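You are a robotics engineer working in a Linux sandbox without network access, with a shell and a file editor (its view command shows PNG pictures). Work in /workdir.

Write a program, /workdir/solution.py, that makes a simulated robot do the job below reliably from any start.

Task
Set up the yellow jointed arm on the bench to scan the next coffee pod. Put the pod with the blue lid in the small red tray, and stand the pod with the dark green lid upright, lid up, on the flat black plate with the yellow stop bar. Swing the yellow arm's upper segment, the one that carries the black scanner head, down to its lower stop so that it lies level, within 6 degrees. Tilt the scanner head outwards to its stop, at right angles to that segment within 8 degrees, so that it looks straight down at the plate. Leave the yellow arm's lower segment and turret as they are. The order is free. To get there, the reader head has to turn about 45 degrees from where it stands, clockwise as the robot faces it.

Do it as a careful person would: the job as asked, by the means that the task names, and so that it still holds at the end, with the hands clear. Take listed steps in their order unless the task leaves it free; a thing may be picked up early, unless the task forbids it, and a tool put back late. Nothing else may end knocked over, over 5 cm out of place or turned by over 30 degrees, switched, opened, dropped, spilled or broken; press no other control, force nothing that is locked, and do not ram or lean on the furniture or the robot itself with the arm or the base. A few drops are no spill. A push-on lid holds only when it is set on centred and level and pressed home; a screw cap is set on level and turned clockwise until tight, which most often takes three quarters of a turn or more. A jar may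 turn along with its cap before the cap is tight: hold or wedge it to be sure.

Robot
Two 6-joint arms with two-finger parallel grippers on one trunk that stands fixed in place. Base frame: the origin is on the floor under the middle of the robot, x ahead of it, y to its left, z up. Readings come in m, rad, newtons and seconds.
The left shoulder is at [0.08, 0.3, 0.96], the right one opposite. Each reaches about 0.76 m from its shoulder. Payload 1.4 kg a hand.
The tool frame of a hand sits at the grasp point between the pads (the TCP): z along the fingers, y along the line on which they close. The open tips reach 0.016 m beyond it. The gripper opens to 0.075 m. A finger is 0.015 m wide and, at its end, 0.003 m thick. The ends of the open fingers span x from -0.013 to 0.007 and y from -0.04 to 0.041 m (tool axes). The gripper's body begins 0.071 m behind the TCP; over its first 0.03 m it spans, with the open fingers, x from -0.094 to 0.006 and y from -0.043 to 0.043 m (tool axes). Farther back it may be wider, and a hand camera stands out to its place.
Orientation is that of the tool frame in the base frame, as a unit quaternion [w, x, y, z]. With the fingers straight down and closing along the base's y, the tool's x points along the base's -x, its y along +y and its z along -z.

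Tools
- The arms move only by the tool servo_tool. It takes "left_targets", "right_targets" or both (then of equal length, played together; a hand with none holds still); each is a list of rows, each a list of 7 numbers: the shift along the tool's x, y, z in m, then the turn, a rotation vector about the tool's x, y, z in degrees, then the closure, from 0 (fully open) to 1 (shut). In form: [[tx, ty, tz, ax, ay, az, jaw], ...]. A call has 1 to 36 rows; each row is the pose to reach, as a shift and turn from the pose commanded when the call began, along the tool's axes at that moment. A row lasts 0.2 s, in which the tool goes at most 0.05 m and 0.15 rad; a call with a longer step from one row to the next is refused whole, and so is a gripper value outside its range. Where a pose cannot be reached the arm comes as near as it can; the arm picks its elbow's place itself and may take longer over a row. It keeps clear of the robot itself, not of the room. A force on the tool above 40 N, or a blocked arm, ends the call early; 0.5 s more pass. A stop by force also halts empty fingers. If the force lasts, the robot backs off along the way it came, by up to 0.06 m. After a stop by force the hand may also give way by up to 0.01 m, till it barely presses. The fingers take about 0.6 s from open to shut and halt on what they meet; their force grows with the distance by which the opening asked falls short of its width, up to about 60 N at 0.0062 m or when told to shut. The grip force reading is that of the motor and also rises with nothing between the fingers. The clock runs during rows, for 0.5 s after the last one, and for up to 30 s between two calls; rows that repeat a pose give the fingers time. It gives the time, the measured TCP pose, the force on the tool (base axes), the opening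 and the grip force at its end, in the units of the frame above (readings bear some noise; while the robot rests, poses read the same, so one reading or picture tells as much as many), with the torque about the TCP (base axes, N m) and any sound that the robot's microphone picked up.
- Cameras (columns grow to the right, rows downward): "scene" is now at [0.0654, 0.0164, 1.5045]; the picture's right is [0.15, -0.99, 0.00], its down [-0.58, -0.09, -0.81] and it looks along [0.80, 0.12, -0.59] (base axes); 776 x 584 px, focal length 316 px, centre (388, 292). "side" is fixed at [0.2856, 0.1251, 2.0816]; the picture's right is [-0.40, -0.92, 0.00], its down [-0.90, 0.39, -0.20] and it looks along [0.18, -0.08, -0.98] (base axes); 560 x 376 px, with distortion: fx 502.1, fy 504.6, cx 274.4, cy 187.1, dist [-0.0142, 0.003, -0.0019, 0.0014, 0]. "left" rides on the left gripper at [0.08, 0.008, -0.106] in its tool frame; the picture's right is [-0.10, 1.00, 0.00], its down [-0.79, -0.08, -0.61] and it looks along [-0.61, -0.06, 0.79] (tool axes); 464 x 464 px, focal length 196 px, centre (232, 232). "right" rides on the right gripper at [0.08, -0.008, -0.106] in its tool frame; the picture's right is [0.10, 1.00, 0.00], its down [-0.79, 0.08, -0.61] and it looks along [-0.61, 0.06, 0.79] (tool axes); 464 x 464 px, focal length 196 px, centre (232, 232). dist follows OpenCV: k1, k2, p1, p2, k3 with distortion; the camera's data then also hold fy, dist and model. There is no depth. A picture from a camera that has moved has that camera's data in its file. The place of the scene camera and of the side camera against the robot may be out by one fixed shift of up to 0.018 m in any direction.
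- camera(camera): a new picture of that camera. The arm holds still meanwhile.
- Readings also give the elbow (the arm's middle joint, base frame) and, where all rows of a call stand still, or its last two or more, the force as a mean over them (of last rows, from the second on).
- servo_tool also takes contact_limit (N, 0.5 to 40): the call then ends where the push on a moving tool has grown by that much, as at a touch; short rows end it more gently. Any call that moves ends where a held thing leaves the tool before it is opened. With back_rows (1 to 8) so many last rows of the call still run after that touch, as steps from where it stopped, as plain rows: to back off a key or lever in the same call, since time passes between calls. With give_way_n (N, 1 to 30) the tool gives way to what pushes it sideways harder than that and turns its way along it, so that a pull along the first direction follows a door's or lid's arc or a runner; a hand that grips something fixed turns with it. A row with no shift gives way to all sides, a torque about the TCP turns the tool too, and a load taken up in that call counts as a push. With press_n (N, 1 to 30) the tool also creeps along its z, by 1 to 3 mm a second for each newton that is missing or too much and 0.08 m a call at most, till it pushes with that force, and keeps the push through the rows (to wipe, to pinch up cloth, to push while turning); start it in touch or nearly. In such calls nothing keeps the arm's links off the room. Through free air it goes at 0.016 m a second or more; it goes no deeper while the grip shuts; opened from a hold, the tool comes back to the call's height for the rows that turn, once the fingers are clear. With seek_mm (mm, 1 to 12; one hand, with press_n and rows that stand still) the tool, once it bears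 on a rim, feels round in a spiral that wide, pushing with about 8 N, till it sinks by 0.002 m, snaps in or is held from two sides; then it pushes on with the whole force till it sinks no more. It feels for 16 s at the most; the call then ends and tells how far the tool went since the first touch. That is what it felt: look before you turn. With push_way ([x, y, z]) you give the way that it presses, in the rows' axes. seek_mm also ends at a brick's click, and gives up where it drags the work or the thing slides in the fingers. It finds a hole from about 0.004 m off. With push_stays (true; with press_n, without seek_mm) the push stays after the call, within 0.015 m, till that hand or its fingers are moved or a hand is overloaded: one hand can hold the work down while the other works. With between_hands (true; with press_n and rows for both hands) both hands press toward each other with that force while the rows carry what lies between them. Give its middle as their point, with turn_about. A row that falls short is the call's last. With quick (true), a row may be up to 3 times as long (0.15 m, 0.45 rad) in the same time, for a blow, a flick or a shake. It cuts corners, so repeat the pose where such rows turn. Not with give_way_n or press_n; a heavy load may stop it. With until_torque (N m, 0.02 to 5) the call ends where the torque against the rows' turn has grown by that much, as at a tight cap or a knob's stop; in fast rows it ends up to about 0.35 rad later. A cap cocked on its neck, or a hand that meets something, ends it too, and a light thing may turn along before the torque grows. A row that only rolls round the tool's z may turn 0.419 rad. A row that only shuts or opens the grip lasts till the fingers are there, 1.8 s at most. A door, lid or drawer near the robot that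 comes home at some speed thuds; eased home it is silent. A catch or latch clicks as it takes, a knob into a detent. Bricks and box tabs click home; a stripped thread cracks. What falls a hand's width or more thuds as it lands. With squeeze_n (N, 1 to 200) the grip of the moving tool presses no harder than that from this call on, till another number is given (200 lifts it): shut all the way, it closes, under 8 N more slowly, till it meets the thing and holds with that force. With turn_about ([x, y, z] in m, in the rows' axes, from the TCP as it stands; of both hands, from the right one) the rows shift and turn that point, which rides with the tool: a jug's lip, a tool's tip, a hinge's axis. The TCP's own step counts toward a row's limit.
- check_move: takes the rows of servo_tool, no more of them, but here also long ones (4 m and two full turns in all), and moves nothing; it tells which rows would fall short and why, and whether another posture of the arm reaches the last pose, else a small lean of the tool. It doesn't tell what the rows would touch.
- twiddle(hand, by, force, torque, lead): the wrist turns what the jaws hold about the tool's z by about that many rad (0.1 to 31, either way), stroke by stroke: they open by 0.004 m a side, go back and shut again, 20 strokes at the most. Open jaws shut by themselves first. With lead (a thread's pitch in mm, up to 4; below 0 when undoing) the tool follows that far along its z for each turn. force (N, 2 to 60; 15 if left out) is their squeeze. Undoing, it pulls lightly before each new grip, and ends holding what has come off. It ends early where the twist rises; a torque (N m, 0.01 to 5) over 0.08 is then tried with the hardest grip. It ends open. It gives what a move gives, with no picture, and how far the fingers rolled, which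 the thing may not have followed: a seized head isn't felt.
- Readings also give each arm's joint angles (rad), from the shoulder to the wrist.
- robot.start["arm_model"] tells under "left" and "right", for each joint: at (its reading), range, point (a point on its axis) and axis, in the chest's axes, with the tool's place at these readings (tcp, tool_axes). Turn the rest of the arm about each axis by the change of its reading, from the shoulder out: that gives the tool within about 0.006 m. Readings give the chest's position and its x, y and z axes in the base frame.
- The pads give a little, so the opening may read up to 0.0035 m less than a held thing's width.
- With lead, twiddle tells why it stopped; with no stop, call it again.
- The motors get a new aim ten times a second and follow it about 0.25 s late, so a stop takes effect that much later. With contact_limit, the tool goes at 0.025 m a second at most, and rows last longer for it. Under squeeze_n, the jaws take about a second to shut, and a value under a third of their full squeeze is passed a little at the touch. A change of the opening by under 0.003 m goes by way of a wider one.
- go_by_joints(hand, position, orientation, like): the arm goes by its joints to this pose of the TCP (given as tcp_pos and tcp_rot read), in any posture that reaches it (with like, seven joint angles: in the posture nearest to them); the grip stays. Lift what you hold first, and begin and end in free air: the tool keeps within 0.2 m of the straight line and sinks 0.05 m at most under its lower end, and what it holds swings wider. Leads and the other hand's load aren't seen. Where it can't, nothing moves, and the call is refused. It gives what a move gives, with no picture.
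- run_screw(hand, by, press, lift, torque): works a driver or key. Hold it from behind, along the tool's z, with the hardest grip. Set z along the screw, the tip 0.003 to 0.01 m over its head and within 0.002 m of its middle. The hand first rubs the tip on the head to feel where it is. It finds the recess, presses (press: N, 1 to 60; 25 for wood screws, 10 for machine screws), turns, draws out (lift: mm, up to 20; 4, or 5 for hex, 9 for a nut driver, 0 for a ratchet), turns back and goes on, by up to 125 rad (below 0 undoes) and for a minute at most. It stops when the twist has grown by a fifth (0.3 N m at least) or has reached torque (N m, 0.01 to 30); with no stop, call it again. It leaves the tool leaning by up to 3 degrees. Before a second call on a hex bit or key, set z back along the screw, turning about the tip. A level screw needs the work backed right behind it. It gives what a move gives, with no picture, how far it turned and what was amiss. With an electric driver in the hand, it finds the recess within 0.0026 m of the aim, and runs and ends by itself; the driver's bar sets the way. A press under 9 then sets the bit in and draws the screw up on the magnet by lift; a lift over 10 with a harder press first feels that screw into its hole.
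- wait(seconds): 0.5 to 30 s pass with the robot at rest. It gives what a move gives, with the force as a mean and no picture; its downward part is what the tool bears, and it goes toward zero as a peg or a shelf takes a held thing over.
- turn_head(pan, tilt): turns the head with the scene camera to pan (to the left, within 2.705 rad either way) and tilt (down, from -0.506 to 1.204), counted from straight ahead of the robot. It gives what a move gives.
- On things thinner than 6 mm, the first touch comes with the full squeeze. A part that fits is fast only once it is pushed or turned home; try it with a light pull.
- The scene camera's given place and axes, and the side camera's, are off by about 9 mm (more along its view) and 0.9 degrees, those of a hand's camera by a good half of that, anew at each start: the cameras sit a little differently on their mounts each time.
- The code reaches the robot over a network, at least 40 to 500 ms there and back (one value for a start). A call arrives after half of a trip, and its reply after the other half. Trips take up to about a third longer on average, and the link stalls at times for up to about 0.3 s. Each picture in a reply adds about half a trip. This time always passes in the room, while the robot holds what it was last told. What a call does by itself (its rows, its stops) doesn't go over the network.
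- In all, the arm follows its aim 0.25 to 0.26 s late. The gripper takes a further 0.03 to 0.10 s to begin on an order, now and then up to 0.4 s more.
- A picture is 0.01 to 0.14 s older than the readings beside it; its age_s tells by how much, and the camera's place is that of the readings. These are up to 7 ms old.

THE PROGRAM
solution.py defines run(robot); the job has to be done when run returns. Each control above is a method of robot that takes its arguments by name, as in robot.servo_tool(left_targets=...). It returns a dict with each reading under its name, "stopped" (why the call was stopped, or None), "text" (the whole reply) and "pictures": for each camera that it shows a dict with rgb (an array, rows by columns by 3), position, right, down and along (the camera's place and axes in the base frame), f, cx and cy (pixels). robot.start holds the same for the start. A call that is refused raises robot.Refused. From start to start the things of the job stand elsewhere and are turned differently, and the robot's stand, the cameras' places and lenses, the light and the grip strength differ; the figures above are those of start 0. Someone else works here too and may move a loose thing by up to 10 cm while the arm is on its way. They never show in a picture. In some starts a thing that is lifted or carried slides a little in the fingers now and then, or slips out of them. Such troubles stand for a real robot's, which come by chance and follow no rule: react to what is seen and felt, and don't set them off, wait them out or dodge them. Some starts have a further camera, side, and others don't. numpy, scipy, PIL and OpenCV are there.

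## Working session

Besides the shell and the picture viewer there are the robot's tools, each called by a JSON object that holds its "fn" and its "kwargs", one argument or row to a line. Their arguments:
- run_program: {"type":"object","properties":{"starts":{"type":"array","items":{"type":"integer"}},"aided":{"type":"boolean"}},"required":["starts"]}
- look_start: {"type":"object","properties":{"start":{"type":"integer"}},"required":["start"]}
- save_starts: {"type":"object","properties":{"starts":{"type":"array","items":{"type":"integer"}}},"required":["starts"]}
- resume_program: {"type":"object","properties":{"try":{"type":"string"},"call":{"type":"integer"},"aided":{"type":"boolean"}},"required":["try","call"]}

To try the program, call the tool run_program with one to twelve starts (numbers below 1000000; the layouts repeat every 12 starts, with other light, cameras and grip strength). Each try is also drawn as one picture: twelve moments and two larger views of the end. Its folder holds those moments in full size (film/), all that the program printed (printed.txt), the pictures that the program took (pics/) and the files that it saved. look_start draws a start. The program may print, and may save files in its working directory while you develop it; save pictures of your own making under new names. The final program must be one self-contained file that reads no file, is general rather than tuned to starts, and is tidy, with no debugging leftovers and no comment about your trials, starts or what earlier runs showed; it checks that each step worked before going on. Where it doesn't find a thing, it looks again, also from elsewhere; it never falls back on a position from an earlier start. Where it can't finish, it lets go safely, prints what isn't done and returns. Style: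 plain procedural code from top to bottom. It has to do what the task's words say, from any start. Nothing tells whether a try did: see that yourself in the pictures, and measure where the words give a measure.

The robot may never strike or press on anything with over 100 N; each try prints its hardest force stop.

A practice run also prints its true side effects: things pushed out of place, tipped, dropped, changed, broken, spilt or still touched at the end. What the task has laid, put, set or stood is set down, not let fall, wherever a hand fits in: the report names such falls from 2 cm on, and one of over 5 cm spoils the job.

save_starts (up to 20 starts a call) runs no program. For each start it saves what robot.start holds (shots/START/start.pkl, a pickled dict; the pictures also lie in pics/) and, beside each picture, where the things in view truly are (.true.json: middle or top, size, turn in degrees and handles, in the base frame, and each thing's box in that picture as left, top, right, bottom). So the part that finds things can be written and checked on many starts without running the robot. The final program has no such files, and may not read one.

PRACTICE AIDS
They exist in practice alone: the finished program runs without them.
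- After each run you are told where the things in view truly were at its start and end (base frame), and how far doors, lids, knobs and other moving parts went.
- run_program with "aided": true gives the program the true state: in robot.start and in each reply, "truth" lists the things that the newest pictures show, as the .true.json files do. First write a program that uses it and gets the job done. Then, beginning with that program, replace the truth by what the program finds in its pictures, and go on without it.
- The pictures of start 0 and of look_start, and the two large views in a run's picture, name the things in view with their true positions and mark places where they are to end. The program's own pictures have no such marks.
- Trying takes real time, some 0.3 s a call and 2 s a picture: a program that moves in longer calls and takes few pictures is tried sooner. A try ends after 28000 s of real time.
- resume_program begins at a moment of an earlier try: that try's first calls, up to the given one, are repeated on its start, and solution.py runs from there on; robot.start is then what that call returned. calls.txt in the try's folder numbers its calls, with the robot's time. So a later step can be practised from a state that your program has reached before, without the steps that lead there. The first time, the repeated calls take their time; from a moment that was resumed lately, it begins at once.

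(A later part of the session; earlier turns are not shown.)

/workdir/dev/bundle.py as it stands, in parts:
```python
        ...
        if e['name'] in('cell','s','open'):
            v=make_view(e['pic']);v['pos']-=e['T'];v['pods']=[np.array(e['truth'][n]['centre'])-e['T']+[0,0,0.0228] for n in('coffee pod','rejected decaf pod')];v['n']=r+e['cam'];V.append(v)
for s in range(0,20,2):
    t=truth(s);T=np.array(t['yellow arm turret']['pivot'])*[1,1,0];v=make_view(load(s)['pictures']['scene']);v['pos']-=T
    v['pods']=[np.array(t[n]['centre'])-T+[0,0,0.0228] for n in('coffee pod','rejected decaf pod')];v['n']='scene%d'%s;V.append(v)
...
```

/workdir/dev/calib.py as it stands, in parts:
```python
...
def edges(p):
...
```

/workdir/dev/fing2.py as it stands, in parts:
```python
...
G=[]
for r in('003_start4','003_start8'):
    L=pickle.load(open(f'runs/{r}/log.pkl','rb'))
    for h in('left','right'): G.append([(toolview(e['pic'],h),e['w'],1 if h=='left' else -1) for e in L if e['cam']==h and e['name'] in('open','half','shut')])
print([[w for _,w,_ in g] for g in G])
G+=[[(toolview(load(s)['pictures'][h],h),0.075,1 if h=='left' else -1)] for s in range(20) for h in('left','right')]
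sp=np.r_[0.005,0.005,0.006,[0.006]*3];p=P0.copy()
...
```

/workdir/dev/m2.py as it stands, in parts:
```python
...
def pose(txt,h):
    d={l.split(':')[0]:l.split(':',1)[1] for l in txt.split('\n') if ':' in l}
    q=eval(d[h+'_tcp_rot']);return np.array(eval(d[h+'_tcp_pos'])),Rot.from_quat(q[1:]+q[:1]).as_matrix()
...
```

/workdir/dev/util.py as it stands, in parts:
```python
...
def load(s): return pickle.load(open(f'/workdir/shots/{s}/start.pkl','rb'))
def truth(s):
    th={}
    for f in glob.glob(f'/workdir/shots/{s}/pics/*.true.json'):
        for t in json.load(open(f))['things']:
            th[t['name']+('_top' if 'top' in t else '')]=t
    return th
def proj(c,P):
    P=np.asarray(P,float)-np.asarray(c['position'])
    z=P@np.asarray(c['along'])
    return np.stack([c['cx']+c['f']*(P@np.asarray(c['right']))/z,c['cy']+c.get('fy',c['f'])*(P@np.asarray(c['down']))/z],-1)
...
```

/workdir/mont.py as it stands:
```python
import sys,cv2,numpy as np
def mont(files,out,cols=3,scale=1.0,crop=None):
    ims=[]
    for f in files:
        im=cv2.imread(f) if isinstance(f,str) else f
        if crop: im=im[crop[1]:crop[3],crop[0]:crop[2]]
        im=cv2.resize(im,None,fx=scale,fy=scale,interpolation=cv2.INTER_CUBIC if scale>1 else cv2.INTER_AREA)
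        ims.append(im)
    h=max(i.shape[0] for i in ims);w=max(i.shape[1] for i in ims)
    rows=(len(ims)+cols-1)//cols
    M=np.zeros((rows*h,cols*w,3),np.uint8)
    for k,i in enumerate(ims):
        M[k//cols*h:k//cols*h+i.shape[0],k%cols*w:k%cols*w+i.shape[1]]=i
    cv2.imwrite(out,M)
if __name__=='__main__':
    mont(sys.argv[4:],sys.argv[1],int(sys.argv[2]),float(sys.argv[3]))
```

View /workdir/v/a.png

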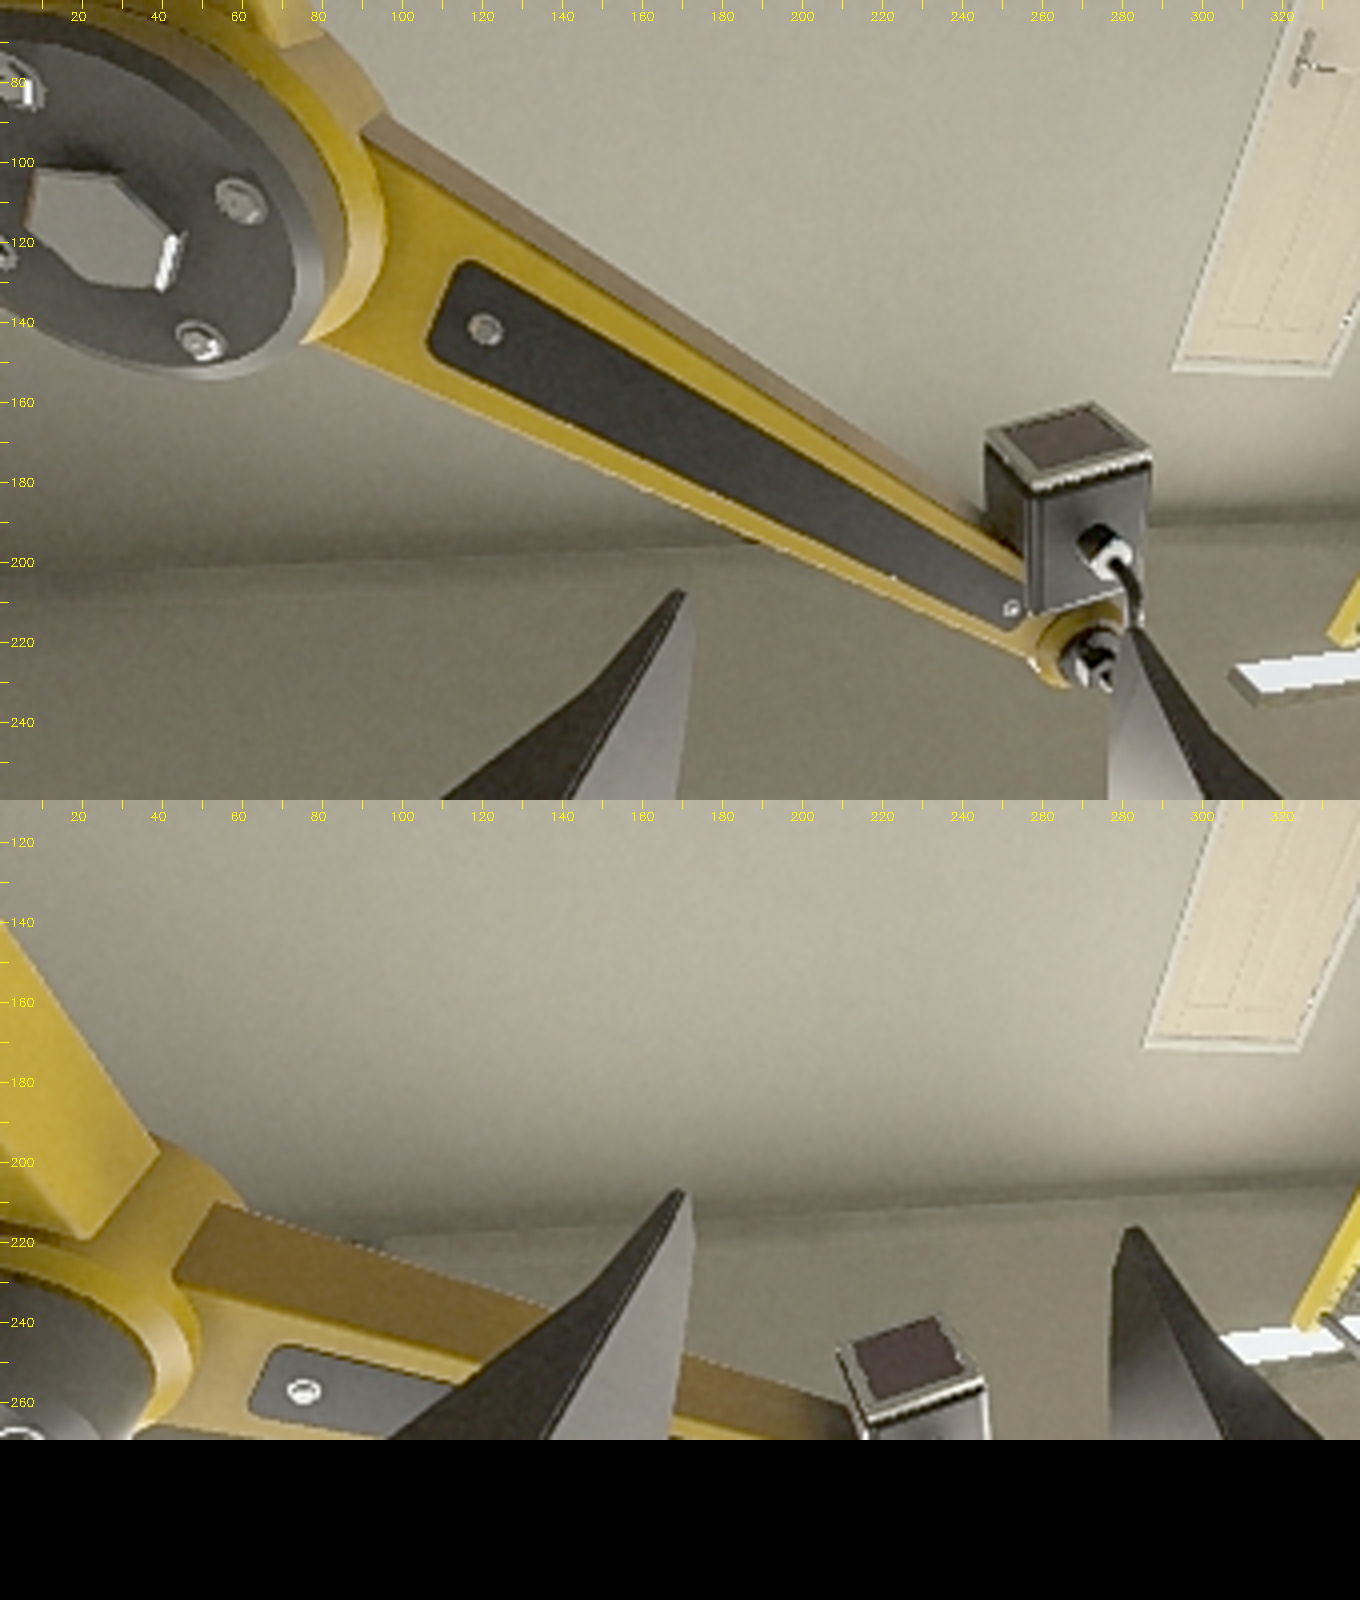

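```bash
cd /workdir; mkdir -p src; cat > src/a_head.py <<'E'
"""Swap the pods in the scanning cell and fold the yellow arm out over the plate.

Places are kept in the cell's frame: origin on the floor under the yellow arm's turret, x away from the
robot, y from the turret to the plate. Each picture is tied to that frame by matching the cell's edges.
"""
import cv2
import numpy as np
from scipy.spatial.transform import Rotation as Rot

X, Y, Z = np.eye(3)
LIGHT, YELLOW, RED = 0, 1, 2
SIDE = {"left": 1.0, "right": -1.0}
OPEN = 0.075
BENCH = 0.8
POD_HEIGHT, POD_RADIUS, LID_RADIUS = 0.045, 0.025, 0.0219
PLATE, PLATE_HALF = np.array([0.0, 0.295, BENCH + 0.003]), np.array([0.094, 0.067])
TRAY_HALF, TRAY_FLOOR, TRAY_RIM = np.array([0.085, 0.055]), BENCH + 0.005, BENCH + 0.052
SHOULDER_HUB = np.array([0.0, 0.0, BENCH + 0.13])
LOWER = np.array([0.0, np.sin(np.radians(10)), np.cos(np.radians(10))])
ELBOW_HUB = SHOULDER_HUB + 0.26 * LOWER


def unit(v):
    v = np.asarray(v, float)
    return v / np.maximum(np.linalg.norm(v, axis=-1, keepdims=True), 1e-12)


def turn(axis, degrees):
    return cv2.Rodrigues(np.asarray(axis, float) * np.radians(degrees))[0]


def spin(vector):
    return cv2.Rodrigues(np.asarray(vector, float))[0]


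def aim(heading, tilt, roll=0.0):
    """Tool axes: fingers down, then tilted forward, then swung to the heading."""
    return turn(Z, heading) @ turn(Y, -tilt) @ np.diag([-1.0, 1.0, -1.0]) @ turn(Z, roll)


def grid(*axes):
    return np.stack(np.meshgrid(*axes, indexing="ij"), -1).reshape(-1, len(axes)).astype(float)
E
cat > src/b_vis.py <<'E'


# ---- Pictures and edge matching. An outline's rows: point, tangent, way in which the picture rises, channel.

def make_view(picture):
    rgb = np.asarray(picture["rgb"], np.float32)
    r, g, b = rgb[..., 0], rgb[..., 1], rgb[..., 2]
    warm = np.minimum(r, g)
    maps = [16 * np.sqrt(rgb.mean(2) + 4), 150 * (warm - b) / (warm + b + 40), 150 * (r - g) / (r + g + 40)]
    return {"rgb": rgb, "maps": maps, "slopes": {}, "hidden": np.zeros(r.shape, np.float32), "f": float(picture["f"]),
            "mid": np.array([picture["cx"], picture["cy"]]) - 0.5, "pos": np.array(picture["position"], float),
            "axes": np.array([picture["right"], picture["down"], picture["along"]], float).T}


def project(view, points):
    local = (np.asarray(points, float) - view["pos"]) @ view["axes"]
    depth = local[..., 2:]
    return np.where(depth > 0.02, view["mid"] + view["f"] * local[..., :2] / np.maximum(depth, 0.02), -1e4)


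def on_level(view, uv, height):
    """The points at this height that the pixels show."""
    rays = np.c_[(uv - view["mid"]) / view["f"], np.ones(len(uv))] @ view["axes"].T
    return view["pos"] + rays * ((height - view["pos"][2]) / np.minimum(rays[:, 2:], -1e-3))


def sample(image, uv):
    flat = uv.reshape(-1, 2).astype(np.float32)
    padded = np.concatenate([flat, np.zeros((1024 - len(flat) % 1024, 2), np.float32)]).reshape(-1, 1024, 2)
    out = cv2.remap(image, padded, None, cv2.INTER_LINEAR, borderMode=cv2.BORDER_REPLICATE)
    return out.reshape((-1,) + image.shape[2:])[:len(flat)].reshape(uv.shape[:-1] + image.shape[2:])


def in_sight(view, uv):
    rows, cols = view["hidden"].shape
    return (uv > 3).all(-1) & (uv[..., 0] < cols - 4) & (uv[..., 1] < rows - 4) & (sample(view["hidden"], uv) < 0.5)


def hide(view, points):
    """Mark the part of the picture that a convex body with these corners covers."""
    uv = project(view, points)
    uv = uv[uv[:, 0] > -5e3].astype(np.int32)
    if len(uv) > 2:
        cv2.fillConvexPoly(view["hidden"], cv2.convexHull(uv), 1.0)


def line(a, b, count, rising, channel=LIGHT):
    a, b = np.asarray(a, float), np.asarray(b, float)
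    points = a + (b - a) * np.linspace(0, 1, count)[:, None]
    return np.c_[points, np.tile(np.r_[unit(b - a), rising, channel], (count, 1))]


def arc(centre, u, v, radius, degrees, sign=1, channel=LIGHT):
    a = np.radians(np.asarray(degrees, float))[:, None]
    out = np.cos(a) * u + np.sin(a) * v
    return np.c_[centre + radius * out, np.cos(a) * v - np.sin(a) * u, sign * out, np.full(len(a), channel)]


def displaced(points, centre, moves):
    """The points after each move: a shift, and a rotation vector about the centre."""
    moves = np.atleast_2d(moves)
    return (points - centre) @ Rot.from_rotvec(-moves[:, 3:]).as_matrix() + centre + moves[:, None, :3]


def corrected(view, centre, move):
    """The view to which things in their own place look as the moved ones look to this one."""
    back = spin(-move[3:])
    return dict(view, pos=back @ (view["pos"] - centre - move[:3]) + centre, axes=back @ view["axes"])


def edge_pixels(view, outline, centre, moves):
    p = outline[:, :3]
    uv, ahead, aside = (project(view, displaced(q, centre, moves))
                        for q in (p, p + 1e-3 * outline[:, 3:6], p + 1e-3 * outline[:, 6:9]))
    normal = unit(ahead - uv)[..., ::-1] * [-1, 1]
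    return uv, normal * np.sign(((aside - uv) * normal).sum(-1, keepdims=True))


def edge_scores(view, outline, centre, moves, blur):
    """Mean edge strength along the outline, from 0 to 1, for each of the moves."""
    if len(moves) > 1000:
        return np.concatenate([edge_scores(view, outline, centre, moves[k:k + 1000], blur) for k in range(0, len(moves), 1000)])
    if blur not in view["slopes"]:
        soft = [cv2.GaussianBlur(m, (0, 0), blur) for m in view["maps"]]
        view["slopes"][blur] = [np.dstack(np.gradient(m)[::-1]) * np.float32(2.5 * np.hypot(blur, 0.8)) for m in soft]
    uv, normal = edge_pixels(view, outline, centre, moves)
    score = np.zeros(uv.shape[:2])
    for channel in np.unique(outline[:, 9]).astype(int):
        own = outline[:, 9] == channel
        slope = sample(view["slopes"][blur][channel], uv[:, own])
        size = np.linalg.norm(slope, axis=-1)
        agree = np.maximum((slope * normal[:, own]).sum(-1) / (size + 1e-6), 0) ** 2
        score[:, own] = agree * agree * agree * size / (size + 12.0)
    return (score * in_sight(view, uv)).mean(1)


def edge_offsets(view, outline, uv, normal, reach):
    """How far along its normal each outline pixel is from an edge, and whether it has one."""
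    steps = np.arange(-reach - 1, reach + 1.01, 0.25)
    at = (uv[:, None, None] + steps[None, :, None, None] * normal[:, None, None]
          + np.array([-1.0, 0, 1])[None, None, :, None] * (normal[:, ::-1] * [-1, 1])[:, None, None])
    profile = np.zeros(at.shape[:2])
    for channel in np.unique(outline[:, 9]).astype(int):
        own = outline[:, 9] == channel
        profile[own] = sample(view["maps"][channel], at[own]).mean(2)
    rise, steps = profile[:, 8:] - profile[:, :-8], steps[4:-4]
    best = np.argmax(rise * np.exp(-0.5 * (steps / reach) ** 2), 1)
    rows, inner = np.arange(len(best)), np.clip(best, 2, len(steps) - 3)
    lo, top, hi = rise[rows, inner - 2], rise[rows, inner], rise[rows, inner + 2]
    offset = steps[inner] + 0.5 * np.clip(0.5 * (hi - lo) / np.maximum(2 * top - lo - hi, 1e-3), -1, 1)
    return offset, (top > 7) & (best == inner) & in_sight(view, uv)


def refine(view, outline, centre, draw, spread, reaches=(4, 3, 2, 2), noise=1.5):
    """Settle the move spread @ draw on the nearest edges."""
    for reach in reaches:
        move = spread @ draw
        uv, normal = (a[0] for a in edge_pixels(view, outline, centre, move))
        offset, found = edge_offsets(view, outline, uv, normal, reach)
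        nudged = project(view, displaced(outline[:, :3], centre, move + 1e-5 * np.eye(6)))
        slopes = ((nudged - uv) * normal).sum(-1).T / 1e-5 @ spread
        step = np.zeros(len(draw))
        for _ in range(4):
            weight = found / (1 + ((offset - slopes @ step) / (0.3 * reach)) ** 2) / noise ** 2
            info = slopes.T @ (slopes * weight[:, None]) + np.eye(len(draw))
            step = np.linalg.solve(info, slopes.T @ (weight * offset) - draw)
        draw = draw + step
    hits = found & (np.abs(offset - slopes @ step) < 1.0)
    return {"move": spread @ draw, "cov": spread @ np.linalg.solve(info, spread.T), "hits": hits,
            "seen": in_sight(view, uv), "merit": hits.sum() - 0.5 * draw @ draw}


def match(view, outline, centre, spread, tries=2000, blurs=(4.0, 2.5, 1.5), noise=1.5):
    """The move that lays the outline on the picture's edges; spread is a root of its covariance."""
    rng = np.random.default_rng(0)
    size = spread.shape[1]
    draws = np.r_[np.zeros((1, size)), rng.normal(size=(tries, size))]
    for blur, width in zip(blurs, (0.35, 0.18, 0.09)):
        score = edge_scores(view, outline, centre, draws @ spread.T, blur) * np.exp(-0.004 * (draws ** 2).sum(1))
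        best = draws[np.argsort(-score)[:tries // 60]]
        draws = np.r_[best, np.repeat(best, 25, 0) + width * rng.normal(size=(25 * len(best), size))]
    fits = [refine(view, outline, centre, draw, spread, noise=noise) for draw in [np.zeros(size), *best[:16:3]]]
    return max(fits, key=lambda fit: fit["merit"])
E
cat > src/c_shapes.py <<'E'


# ---- The shapes of the cell and of the hand.

def wrist_hub(lift):
    return ELBOW_HUB + turn(X, lift) @ [0.0, 0.25, 0.0]


def bar_sides(start, along, half_x, half_n, ends, eye, count, sign, channel):
    """The two long silhouette edges, seen from eye, of a bar that lies in the yellow arm's plane."""
    across = np.cross(X, along)
    corners = [start + sx * half_x * X + sn * half_n * across for sx in (1, -1) for sn in (1, -1)]
    side = unit(np.cross(along, start - eye))
    order = np.argsort([unit(np.cross(along, c - eye)) @ np.cross(side, along) for c in corners])
    return [line(corners[k] + ends[0] * along, corners[k] + ends[1] * along, count, s * sign * side, channel)
            for k, s in ((order[0], -1), (order[-1], 1))]


def segment_outline(start, along, half_x, half_n, panel, first, ends, eye):
    """A yellow segment's silhouette, but for its dull underside, and the black panel on its near face."""
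    across, face = np.cross(X, along), start - half_x * X
    parts = [edge for edge in bar_sides(start, along, half_x, half_n, ends, eye, 10, -1, YELLOW)
             if edge[0, 0] < 0 or (edge[0, :3] - start) @ across * across[2] > -0.5 * half_n]
    if unit(eye - face - 0.12 * along)[0] < -0.25:
        parts += [line(face + s * panel * across + ends[0] * along, face + s * panel * across + ends[1] * along, 12, s * across, YELLOW)
                  for s in (1, -1)]
        parts += [line(face + first * along + 0.005 * across, face + first * along - 0.005 * across, 4, -along, YELLOW)]
    return parts


def base_outline(eye):
    """The parts of the cell that stay put: plate, stop bar, foot, turret and lower segment."""
    y, z, half = PLATE[1], BENCH, PLATE_HALF[1]
    parts = segment_outline(SHOULDER_HUB, LOWER, DIM["lx"], DIM["lh"], DIM["lw"], DIM["l0"], (0.065, 0.195), eye)
    for s in (1, -1):
        edge = z + 0.003 * (s * (eye[1] - y) < half)
        parts += [line([-0.07, y + s * half, edge], [0.088, y + s * half, edge], 12, s * Y)]
    foot = z + 0.006 * (eye[1] < 0.069)
    turret = arc([0, 0, z + DIM["tz"]], X, Y, DIM["tr"], np.degrees(np.arctan2(eye[1], eye[0])) + np.arange(-60, 61, 12), channel=YELLOW)
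    turret[:, 6:9] = Z
    return np.concatenate(parts + [
        line([0.0938, y - 0.06, z + 0.003], [0.0938, y + 0.06, z + 0.003], 10, X),
        line([DIM["bx"], y - 0.04, z + DIM["bz"]], [DIM["bx"], y + 0.04, z + DIM["bz"]], 7, -X, YELLOW),
        line([DIM["px0"], y - 0.06, z + 0.003], [DIM["px0"], y + 0.06, z + 0.003], 7, X, YELLOW),
        line([-0.0685, -0.06, z], [-0.0685, 0.06, z], 8, -X),
        line([-0.06, 0.069, foot], [0.115, 0.069, foot], 12, Y), turret])


def upper_outline(lift, eye):
    along = turn(X, lift) @ Y
    return np.concatenate(segment_outline(ELBOW_HUB, along, DIM["ux"], DIM["uh"], DIM["uw"], DIM["u0"], (0.055, 0.18), eye)
                          + [arc(wrist_hub(lift) - DIM["wx"] * X, along, np.cross(X, along), DIM["wr"], range(-40, 200, 24), channel=YELLOW)])


def head_outline(lift, fold, eye):
    along = turn(X, lift - fold) @ -Z
    across, end = np.cross(X, along), wrist_hub(lift) - DIM["hx"] * X + DIM["h1"] * along
    return np.concatenate(bar_sides(wrist_hub(lift), along, DIM["hx"], DIM["hw"], (0.045, 0.068), eye, 6, 1, LIGHT)
                          + [line(end - 0.014 * across, end + 0.014 * across, 6, along)])


def lid_outline(top):
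    return arc(top, X, Y, LID_RADIUS, range(0, 360, 15))


def finger_outline(side):
    """The open fingers as the hand's own camera sees them, in the tool frame."""
    parts = [line([0.007, side * 0.008, -0.0601], [0.007, side * 0.022, -0.0601], 5, Z)]
    for s in (1, -1):
        parts += [line([0.007, s * 0.0398, 0.01], [0.007, s * 0.0428, -0.006], 5, s * Y),
                  line([0.007, s * 0.0443, -0.012], [0.007, s * 0.0586, -0.045], 10, s * Y),
                  line([0.007, s * 0.0596, -0.05], [0.007, s * 0.061, -0.059], 4, s * Y),
                  line([-0.016, s * 0.0374, 0.008], [-0.042, s * 0.0388, -0.023], 10, -s * Y),
                  line([0.007, s * 0.0385, 0.016], [0.007, s * 0.0395, 0.016], 3, Z)]
    return np.concatenate(parts)


FINGER = np.array([[0.005, 0.002, 0.014], [-0.011, 0.002, 0.014], [0.004, 0.003, 0.0], [-0.02, 0.003, 0.0],
                   [0.004, 0.011, -0.02], [-0.034, 0.009, -0.02], [0.004, 0.02, -0.04], [-0.05, 0.018, -0.04],
                   [0.004, 0.024, -0.058], [-0.045, 0.024, -0.058], [-0.092, 0.024, -0.058],
                   [0.004, 0.024, -0.07], [-0.092, 0.024, -0.07]])
BODY = np.array([[x, y, z, 0.006] for x in (0.0, -0.045, -0.088) for y in (-0.04, 0.0, 0.04) for z in (-0.077, -0.09)]
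                + [[-0.045, 0, z, 0.032] for z in (-0.115, -0.14, -0.17)]
                + [[0.02, 0, -0.115, 0.009], [0.05, 0, -0.115, 0.011], [0.088, 0, -0.116, 0.022]])


def arm_posture(hand, pos, rot):
    """For a TCP pose in the base frame: spheres along the arm, the reach to spare (m), and each joint's place and axis."""
    wrist = pos + rot @ [-0.0446, 0.0, -0.166]
    foot = np.array([0.06, 0.3 * SIDE[hand], 0.96])
    out = unit((wrist - foot) * [1, 1, 0])
    pitch_axis, tool = np.array([-out[1], out[0], 0.0]), rot[:, 2]
    sideways = tool @ pitch_axis
    link = unit(tool - sideways * pitch_axis)
    yaw_axis = (link @ out) * Z - link[2] * out
    shoulder, knuckle = foot + 0.02 * out, wrist - 0.074 * link
    far = np.linalg.norm(knuckle - shoulder)
    along = (knuckle - shoulder) / far
    near = np.clip((far ** 2 + 0.264 ** 2 - 0.252 ** 2) / (2 * far), 0, 0.264)
    elbow = shoulder + near * along + np.sqrt(0.264 ** 2 - near ** 2) * ((along @ out) * Z - along[2] * out)
    forearm = knuckle - elbow
    pitch = np.arctan2(link @ out, -link[2]) - np.arctan2(forearm @ out, -forearm[2]) + 0.24
    roll = np.arccos(np.clip(-rot[:, 0] @ yaw_axis, -1, 1))
    lean = np.arctan2((elbow - shoulder) @ out, (elbow - shoulder)[2])
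    angles = min(1.53 - abs(pitch), 1.4 - abs(np.arcsin(np.clip(sideways, -1, 1))), 2.05 - roll, 1.3 + lean, out[0])
    centres = np.r_[[wrist + 0.06 * yaw_axis, wrist - 0.035 * link], knuckle - np.linspace(0, 1, 6)[:, None] * forearm]
    joints = [(foot, Z), (shoulder, pitch_axis), (elbow, pitch_axis), (knuckle, pitch_axis), (wrist, yaw_axis), (wrist, tool)]
    return np.c_[centres, [0.04, 0.04, 0.04, 0.035, 0.035, 0.04, 0.045, 0.05]], min(0.516 - far, far - 0.12, 0.1 * angles), joints


DIM = dict(ux=.016, uw=.0101, uh=.017, u0=.0378, lx=.0193, lw=.0132, lh=.0222, l0=.0443, px0=-.0985, bx=-.0907, bz=.0157, wx=.0256, wr=.0119, hx=.0184, hw=.0206, h1=.0701, tr=.0415, tz=.0641)
E
cat > dev/lib.py <<'E'
import sys,glob; sys.path.insert(0,'/workdir/dev')
from util import *
for f in sorted(glob.glob('/workdir/src/[a-y]_*.py')): exec(compile(open(f).read(),f,'exec'))
np.set_printoptions(precision=1,suppress=True,linewidth=170)
def draw(v,o,centre=np.zeros(3),move=np.zeros(6),hits=None,sc=1,im=None):
    if im is None:
        im=(255*(v['rgb'][...,::-1]/255)**.6*(1-.25*v['hidden'][...,None]*[0,1,1])).astype(np.uint8)
        im=cv2.resize(im,None,fx=sc,fy=sc,interpolation=cv2.INTER_CUBIC)
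    for k,u in enumerate(project(v,displaced(o[:,:3],centre,move))[0]):
        if abs(u).max()<5000: cv2.circle(im,tuple(((u+.5)*sc).astype(int)),1 if sc<2 else 2,(0,255,0) if hits is None or hits[k] else (255,0,255),-1)
    return im
E
cat > dev/bundle2.py <<'E'
exec(open('/workdir/dev/lib.py').read())
import time
def tool_view(v,pose):
    return dict(v,pos=pose[1].T@(v['pos']-pose[0]),axes=pose[1].T@v['axes'])
V=[]
for r in('003_start4','003_start8'):
    for e in pickle.load(open(f'runs/{r}/log.pkl','rb')):
        if e['name'] in('cell','s','open'):
            v=make_view(e['pic'])
            if e['pose'] is not None:
                tv=tool_view(v,e['pose']);sp=np.diag([.005,.005,.006,.007,.007,.007])
                tv['pos']=tv['pos']+[0,0,0.011]
                f=match(tv,finger_outline(SIDE[e['cam']]),tv['pos'],sp,tries=1000);tv2=corrected(tv,tv['pos'],f['move'])
                print(r,e['cam'],f['hits'].sum(),f['seen'].sum(),tv2['pos']*1000,np.degrees(f['move'][3:]))
                for s in(1,-1):
                    hide(tv2,np.r_[FINGER+[0.004,0.0375+0.002,0.004],FINGER*[1,0,1]+[-0.004,0.035,0.004]]*[1,s,1])
                hide(tv2,grid([0.01,-0.094],[-0.062,0.062],[-0.057,-0.14]))
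            v['pos']=v['pos']-e['T'];v['pods']=[np.array(e['truth'][n]['centre'])-e['T']+[0,0,0.0228] for n in('coffee pod','rejected decaf pod')];v['n']=r+e['cam'];V.append(v)
for s in range(0,20,2):
    t=truth(s);T=np.array(t['yellow arm turret']['pivot'])*[1,1,0];v=make_view(load(s)['pictures']['scene']);v['pos']-=T
    v['pods']=[np.array(t[n]['centre'])-T+[0,0,0.0228] for n in('coffee pod','rejected decaf pod')];v['n']='scene%d'%s;V.append(v)
def outline(v):
    return np.concatenate([base_outline(v['pos']),upper_outline(30,v['pos']),head_outline(30,45,v['pos'])]+[lid_outline(p) for p in v['pods']])
sp=np.r_[[0.012]*3,[0.05]*3]
t0=time.time()
for v in V: v['sp']=np.diag(sp if 'scene' not in v['n'] else sp*[1,1,1,.3,.3,.3])
mv=[match(v,outline(v),v['pos'],v['sp'],tries=3000)['move'] for v in V];print(time.time()-t0,len(V))
keys=list(DIM);D0=np.array([DIM[k] for k in keys])
for it in range(5):
    M=[]
    for k,v in enumerate(V):
        o=outline(v);mv[k]=refine(v,o,v['pos'],np.linalg.solve(v['sp'],mv[k]),v['sp'],(3,2))['move'];uv,n=edge_pixels(v,o,v['pos'],mv[k]);off,f=edge_offsets(v,o,uv[0],n[0],3 if it<3 else 2);M.append((uv[0]+off[:,None]*n[0],n[0],f))
    nk=len(keys);x=np.array([DIM[k] for k in keys]);H=np.zeros((nk+6*len(V),)*2);g=np.zeros(len(H));allr=[]
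    for k,(v,(m,n,f)) in enumerate(zip(V,M)):
        def r(mvk): return ((project(v,displaced(outline(v)[:,:3],v['pos'],mvk))[0]-m)*n).sum(1)[f]
        r0=r(mv[k]);J=[]
        for key in keys:
            DIM[key]+=1e-5;J.append((r(mv[k])-r0)/1e-5);DIM[key]-=1e-5
        J+=[(r(mv[k]+1e-5*e)-r0)/1e-5 for e in np.eye(6)];J=np.array(J).T;w=1/(1+(r0/0.7)**2);ix=np.r_[0:nk,nk+6*k:nk+6*k+6]
        H[np.ix_(ix,ix)]+=J.T@(J*w[:,None]);g[ix]-=J.T@(w*r0);allr.append(r0)
        H[ix[nk:],ix[nk:]]+=0.3/sp**2;g[ix[nk:]]-=0.3*mv[k]/sp**2
    H[range(nk),range(nk)]+=1/0.005**2;g[:nk]-=(x-D0)/0.005**2
    d=np.linalg.solve(H,g)
    for key,dd in zip(keys,d): DIM[key]+=dd
    mv=[m+dd for m,dd in zip(mv,d[nk:].reshape(-1,6))];print(np.median(abs(np.concatenate(allr))))
print({k:round(float(DIM[k]),4) for k in keys})
ims=[]
for v,m in zip(V,mv):
    o=outline(v);f=refine(v,o,v['pos'],np.linalg.solve(v['sp'],m),v['sp'],(2,));m=f['move'];print(v['n'],m[:3]*1000,np.degrees(m[3:]),f['hits'].sum(),f['seen'].sum())
    if 'scene' not in v['n']: ims.append(draw(v,o,v['pos'],m,f['hits'],1))
mont([ims[k] for k in (0,1,2,5,9,10,11,14,16,17,18,21,22,25,26,27)],'v/a.png',4)
E
python dev/bundle2.py
```

```text
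003_start4 left 56 69 [ 79.4   5.5 -99.2] [-0.1  0.   0. ]
003_start4 left 50 69 [ 79.3   5.4 -99.3] [-0.1  0.1 -0. ]
003_start4 left 59 69 [ 79.5   5.4 -99.3] [-0.1  0.   0. ]
003_start4 left 61 69 [ 79.4   5.5 -99.2] [-0.   0.1 -0. ]
003_start4 left 63 69 [ 79.3   5.5 -99.2] [-0.1  0.1 -0. ]
003_start4 left 61 69 [ 79.4   5.4 -99.1] [-0.1 -0.   0. ]
003_start4 left 58 69 [ 79.4   5.4 -99.1] [-0.1  0.   0. ]
003_start4 left 62 69 [ 79.3   5.5 -99.2] [-0.1  0.1  0. ]
003_start4 left 61 69 [ 79.4   5.3 -99.2] [-0.1  0.1 -0. ]
003_start4 right 55 69 [ 76.3  -4.7 -94.8] [ 0.3  0.1 -0. ]
003_start4 right 45 69 [ 76.3  -4.6 -94.7] [0.1 0.  0. ]
003_start4 right 48 69 [ 76.4  -4.5 -94.8] [ 0.2  0.  -0. ]
003_start4 right 61 69 [ 76.4  -4.4 -94.8] [ 0.2  0.1 -0. ]
003_start4 right 62 69 [ 76.4  -4.6 -94.7] [ 0.2  0.1 -0. ]
003_start4 right 58 69 [ 76.5  -4.5 -94.7] [ 0.2  0.1 -0. ]
003_start4 right 60 69 [ 76.4  -4.5 -94.7] [ 0.2  0.1 -0. ]
003_start8 left 58 69 [  83.6    5.7 -110.3] [ 0.1  0.1 -0.1]
003_start8 left 48 69 [  83.5    5.6 -110.4] [ 0.2  0.2 -0.1]
003_start8 left 55 69 [  83.6    5.5 -110.4] [ 0.2  0.1 -0.1]
003_start8 left 60 69 [  83.4    5.5 -110.1] [ 0.1  0.1 -0.1]
003_start8 left 63 69 [  83.3    5.4 -110.1] [ 0.2  0.1 -0.1]
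003_start8 left 60 69 [  83.6    5.5 -110.1] [ 0.2  0.1 -0.1]
003_start8 left 58 69 [  83.8    5.8 -109.9] [ 0.   0.1 -0.1]
003_start8 left 59 69 [  83.2    5.5 -110.3] [ 0.2  0.2 -0.1]
003_start8 left 59 69 [  83.3    5.7 -110.1] [ 0.1  0.1 -0.1]
003_start8 right 52 69 [  80.7   -8.2 -100.5] [-0.1 -0.   0. ]
003_start8 right 47 69 [  80.8   -8.1 -100.7] [-0. -0.  0.]
003_start8 right 49 69 [  80.8   -8.2 -100.6] [-0. -0.  0.]
003_start8 right 65 69 [  80.8   -8.2 -100.5] [-0.2  0.1  0. ]
003_start8 right 65 69 [  80.9   -8.3 -100.5] [-0.2  0.   0. ]
003_start8 right 63 69 [  80.9   -8.2 -100.5] [-0.1  0.   0. ]
003_start8 right 63 69 [  80.7   -8.  -100.6] [-0.2  0.   0. ]
22.086438179016113 44
0.3087678038560897
0.29267591315083
0.2843992113915499
0.26650591743831753
0.2542609531008447
{'ux': 0.0206, 'uw': 0.0086, 'uh': 0.0087, 'u0': 0.0399, 'lx': 0.0194, 'lw': 0.0121, 'lh': 0.0144, 'l0': 0.0448, 'px0': -0.0981, 'bx': -0.0905, 'bz': 0.0173, 'wx': 0.028, 'wr': 0.012, 'hx': 0.0213, 'hw': 0.0186, 'h1': 0.0706, 'tr': 0.0392, 'tz': 0.0638}
003_start4scene [ 4.7 -8.5 13.6] [ 0.3  0.9 -0.6] 207 251
003_start4left [ 20.8 -13.1   7.5] [-3.4 -5.1 -2.2] 55 97
003_start4left [-2.  17.1  9.7] [-3.5 -2.6  4.3] 25 84
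003_start4left [12.9 12.5  2.7] [-2.1 -2.4  3.4] 40 88
003_start4left [-4.  -3.6  5.3] [-3.1 -2.8 -0. ] 120 129
003_start4left [-5.8 -3.6  4.3] [-2.7 -3.5  0.1] 112 119
003_start4left [-3.3 -8.2  7.6] [-2.7 -3.5 -0.7] 74 83
003_start4left [  2.1 -10.3  10.7] [-2.4 -1.9 -1.6] 53 64
003_start4left [-3.9 -3.3  4.4] [-2.7 -3.6 -0.2] 89 93
003_start4left [-4.6 -4.6  4.6] [-3.1 -3.  -0.3] 125 138
003_start4right [10.9 10.4  4.4] [ 1.1 -1.8 -1.1] 35 71
003_start4right [-9.1  1.2  7.8] [ 4.7 -1.3 -0.2] 39 64
003_start4right [-14.3  -0.7   7.6] [ 3.7 -0.7  0.4] 32 45
003_start4right [-7.9  3.1  6.9] [ 3.4 -1.6 -0.6] 133 154
003_start4right [-9.6  3.2  7.5] [ 3.3 -2.  -0.5] 87 106
003_start4right [-9.8  2.9  8.2] [ 3.2 -1.9 -0.4] 65 72
003_start4right [-9.4  6.   9.6] [ 3.2 -1.3 -0.5] 129 138
003_start8scene [ 1.8 -4.  20.5] [-0.6  0.  -0.3] 209 251
003_start8left [12.4 -6.9  2.8] [-7.1  0.8  0.5] 68 88
003_start8left [ 6.5 -1.8 22.3] [-5.9  2.5 -1.4] 34 67
003_start8left [ 9.1 -5.8 10.6] [-5.4  2.7 -0.6] 57 69
003_start8left [ 6.8 -8.3 -3.3] [-4.9  1.3  4.3] 109 123
003_start8left [ 6.7 -8.3 -2.6] [-5.2  0.4  4.3] 120 135
003_start8left [ -5.5 -12.9   0.2] [-3.   3.4  2.9] 85 97
003_start8left [  1.6 -17.6  21.8] [-4.3 -0.6  3.2] 64 82
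003_start8left [  1.8 -10.9  -1.7] [-4.   2.1  4.2] 86 106
003_start8left [ 6.9 -9.1 -2.6] [-4.8  1.2  4. ] 107 123
003_start8right [14.9 -5.  -7.8] [-4.   3.3  0.9] 71 104
003_start8right [ 5.  -2.3 -7. ] [-5.2  3.5 -1.6] 47 66
003_start8right [ 6.1  5.4 -8.2] [-3.3  3.7 -2.2] 42 53
003_start8right [10.9 -8.7  1.5] [-3.8  3.1  2. ] 142 157
003_start8right [ 9.  -9.7  1.8] [-3.9  3.5  2.1] 128 143
003_start8right [10.9 -4.5  2.2] [-3.7  2.   2.1] 78 92
003_start8right [10.3 -8.7  1.9] [-3.9  3.1  2.3] 132 142
scene0 [-4.2 -1.7 18.7] [0.2 0.4 0.3] 204 251
scene2 [12.1  4.3 11.9] [0.2 0.4 0.7] 199 251
scene4 [ 4.3 -7.7 14. ] [ 0.3  0.9 -0.6] 207 251
scene6 [-11.5  -1.5  12.7] [ 0.1  0.3 -0.2] 185 251
scene8 [ 0.9 -4.3 19.8] [-0.6  0.1 -0.3] 207 251
scene10 [-4.  -7.6  9.2] [-0.5  0.   0.4] 202 251
scene12 [-2.8 -5.6 11.9] [0.  0.6 0.4] 206 251
scene14 [15.6  5.3 12.4] [ 0.2  0.3 -0.3] 206 251
scene16 [19.1 -0.3  7.4] [-0.1 -0.2  0. ] 208 251
scene18 [-5.2 -3.3 11.1] [ 0.2  0.9 -0.2] 211 251
```

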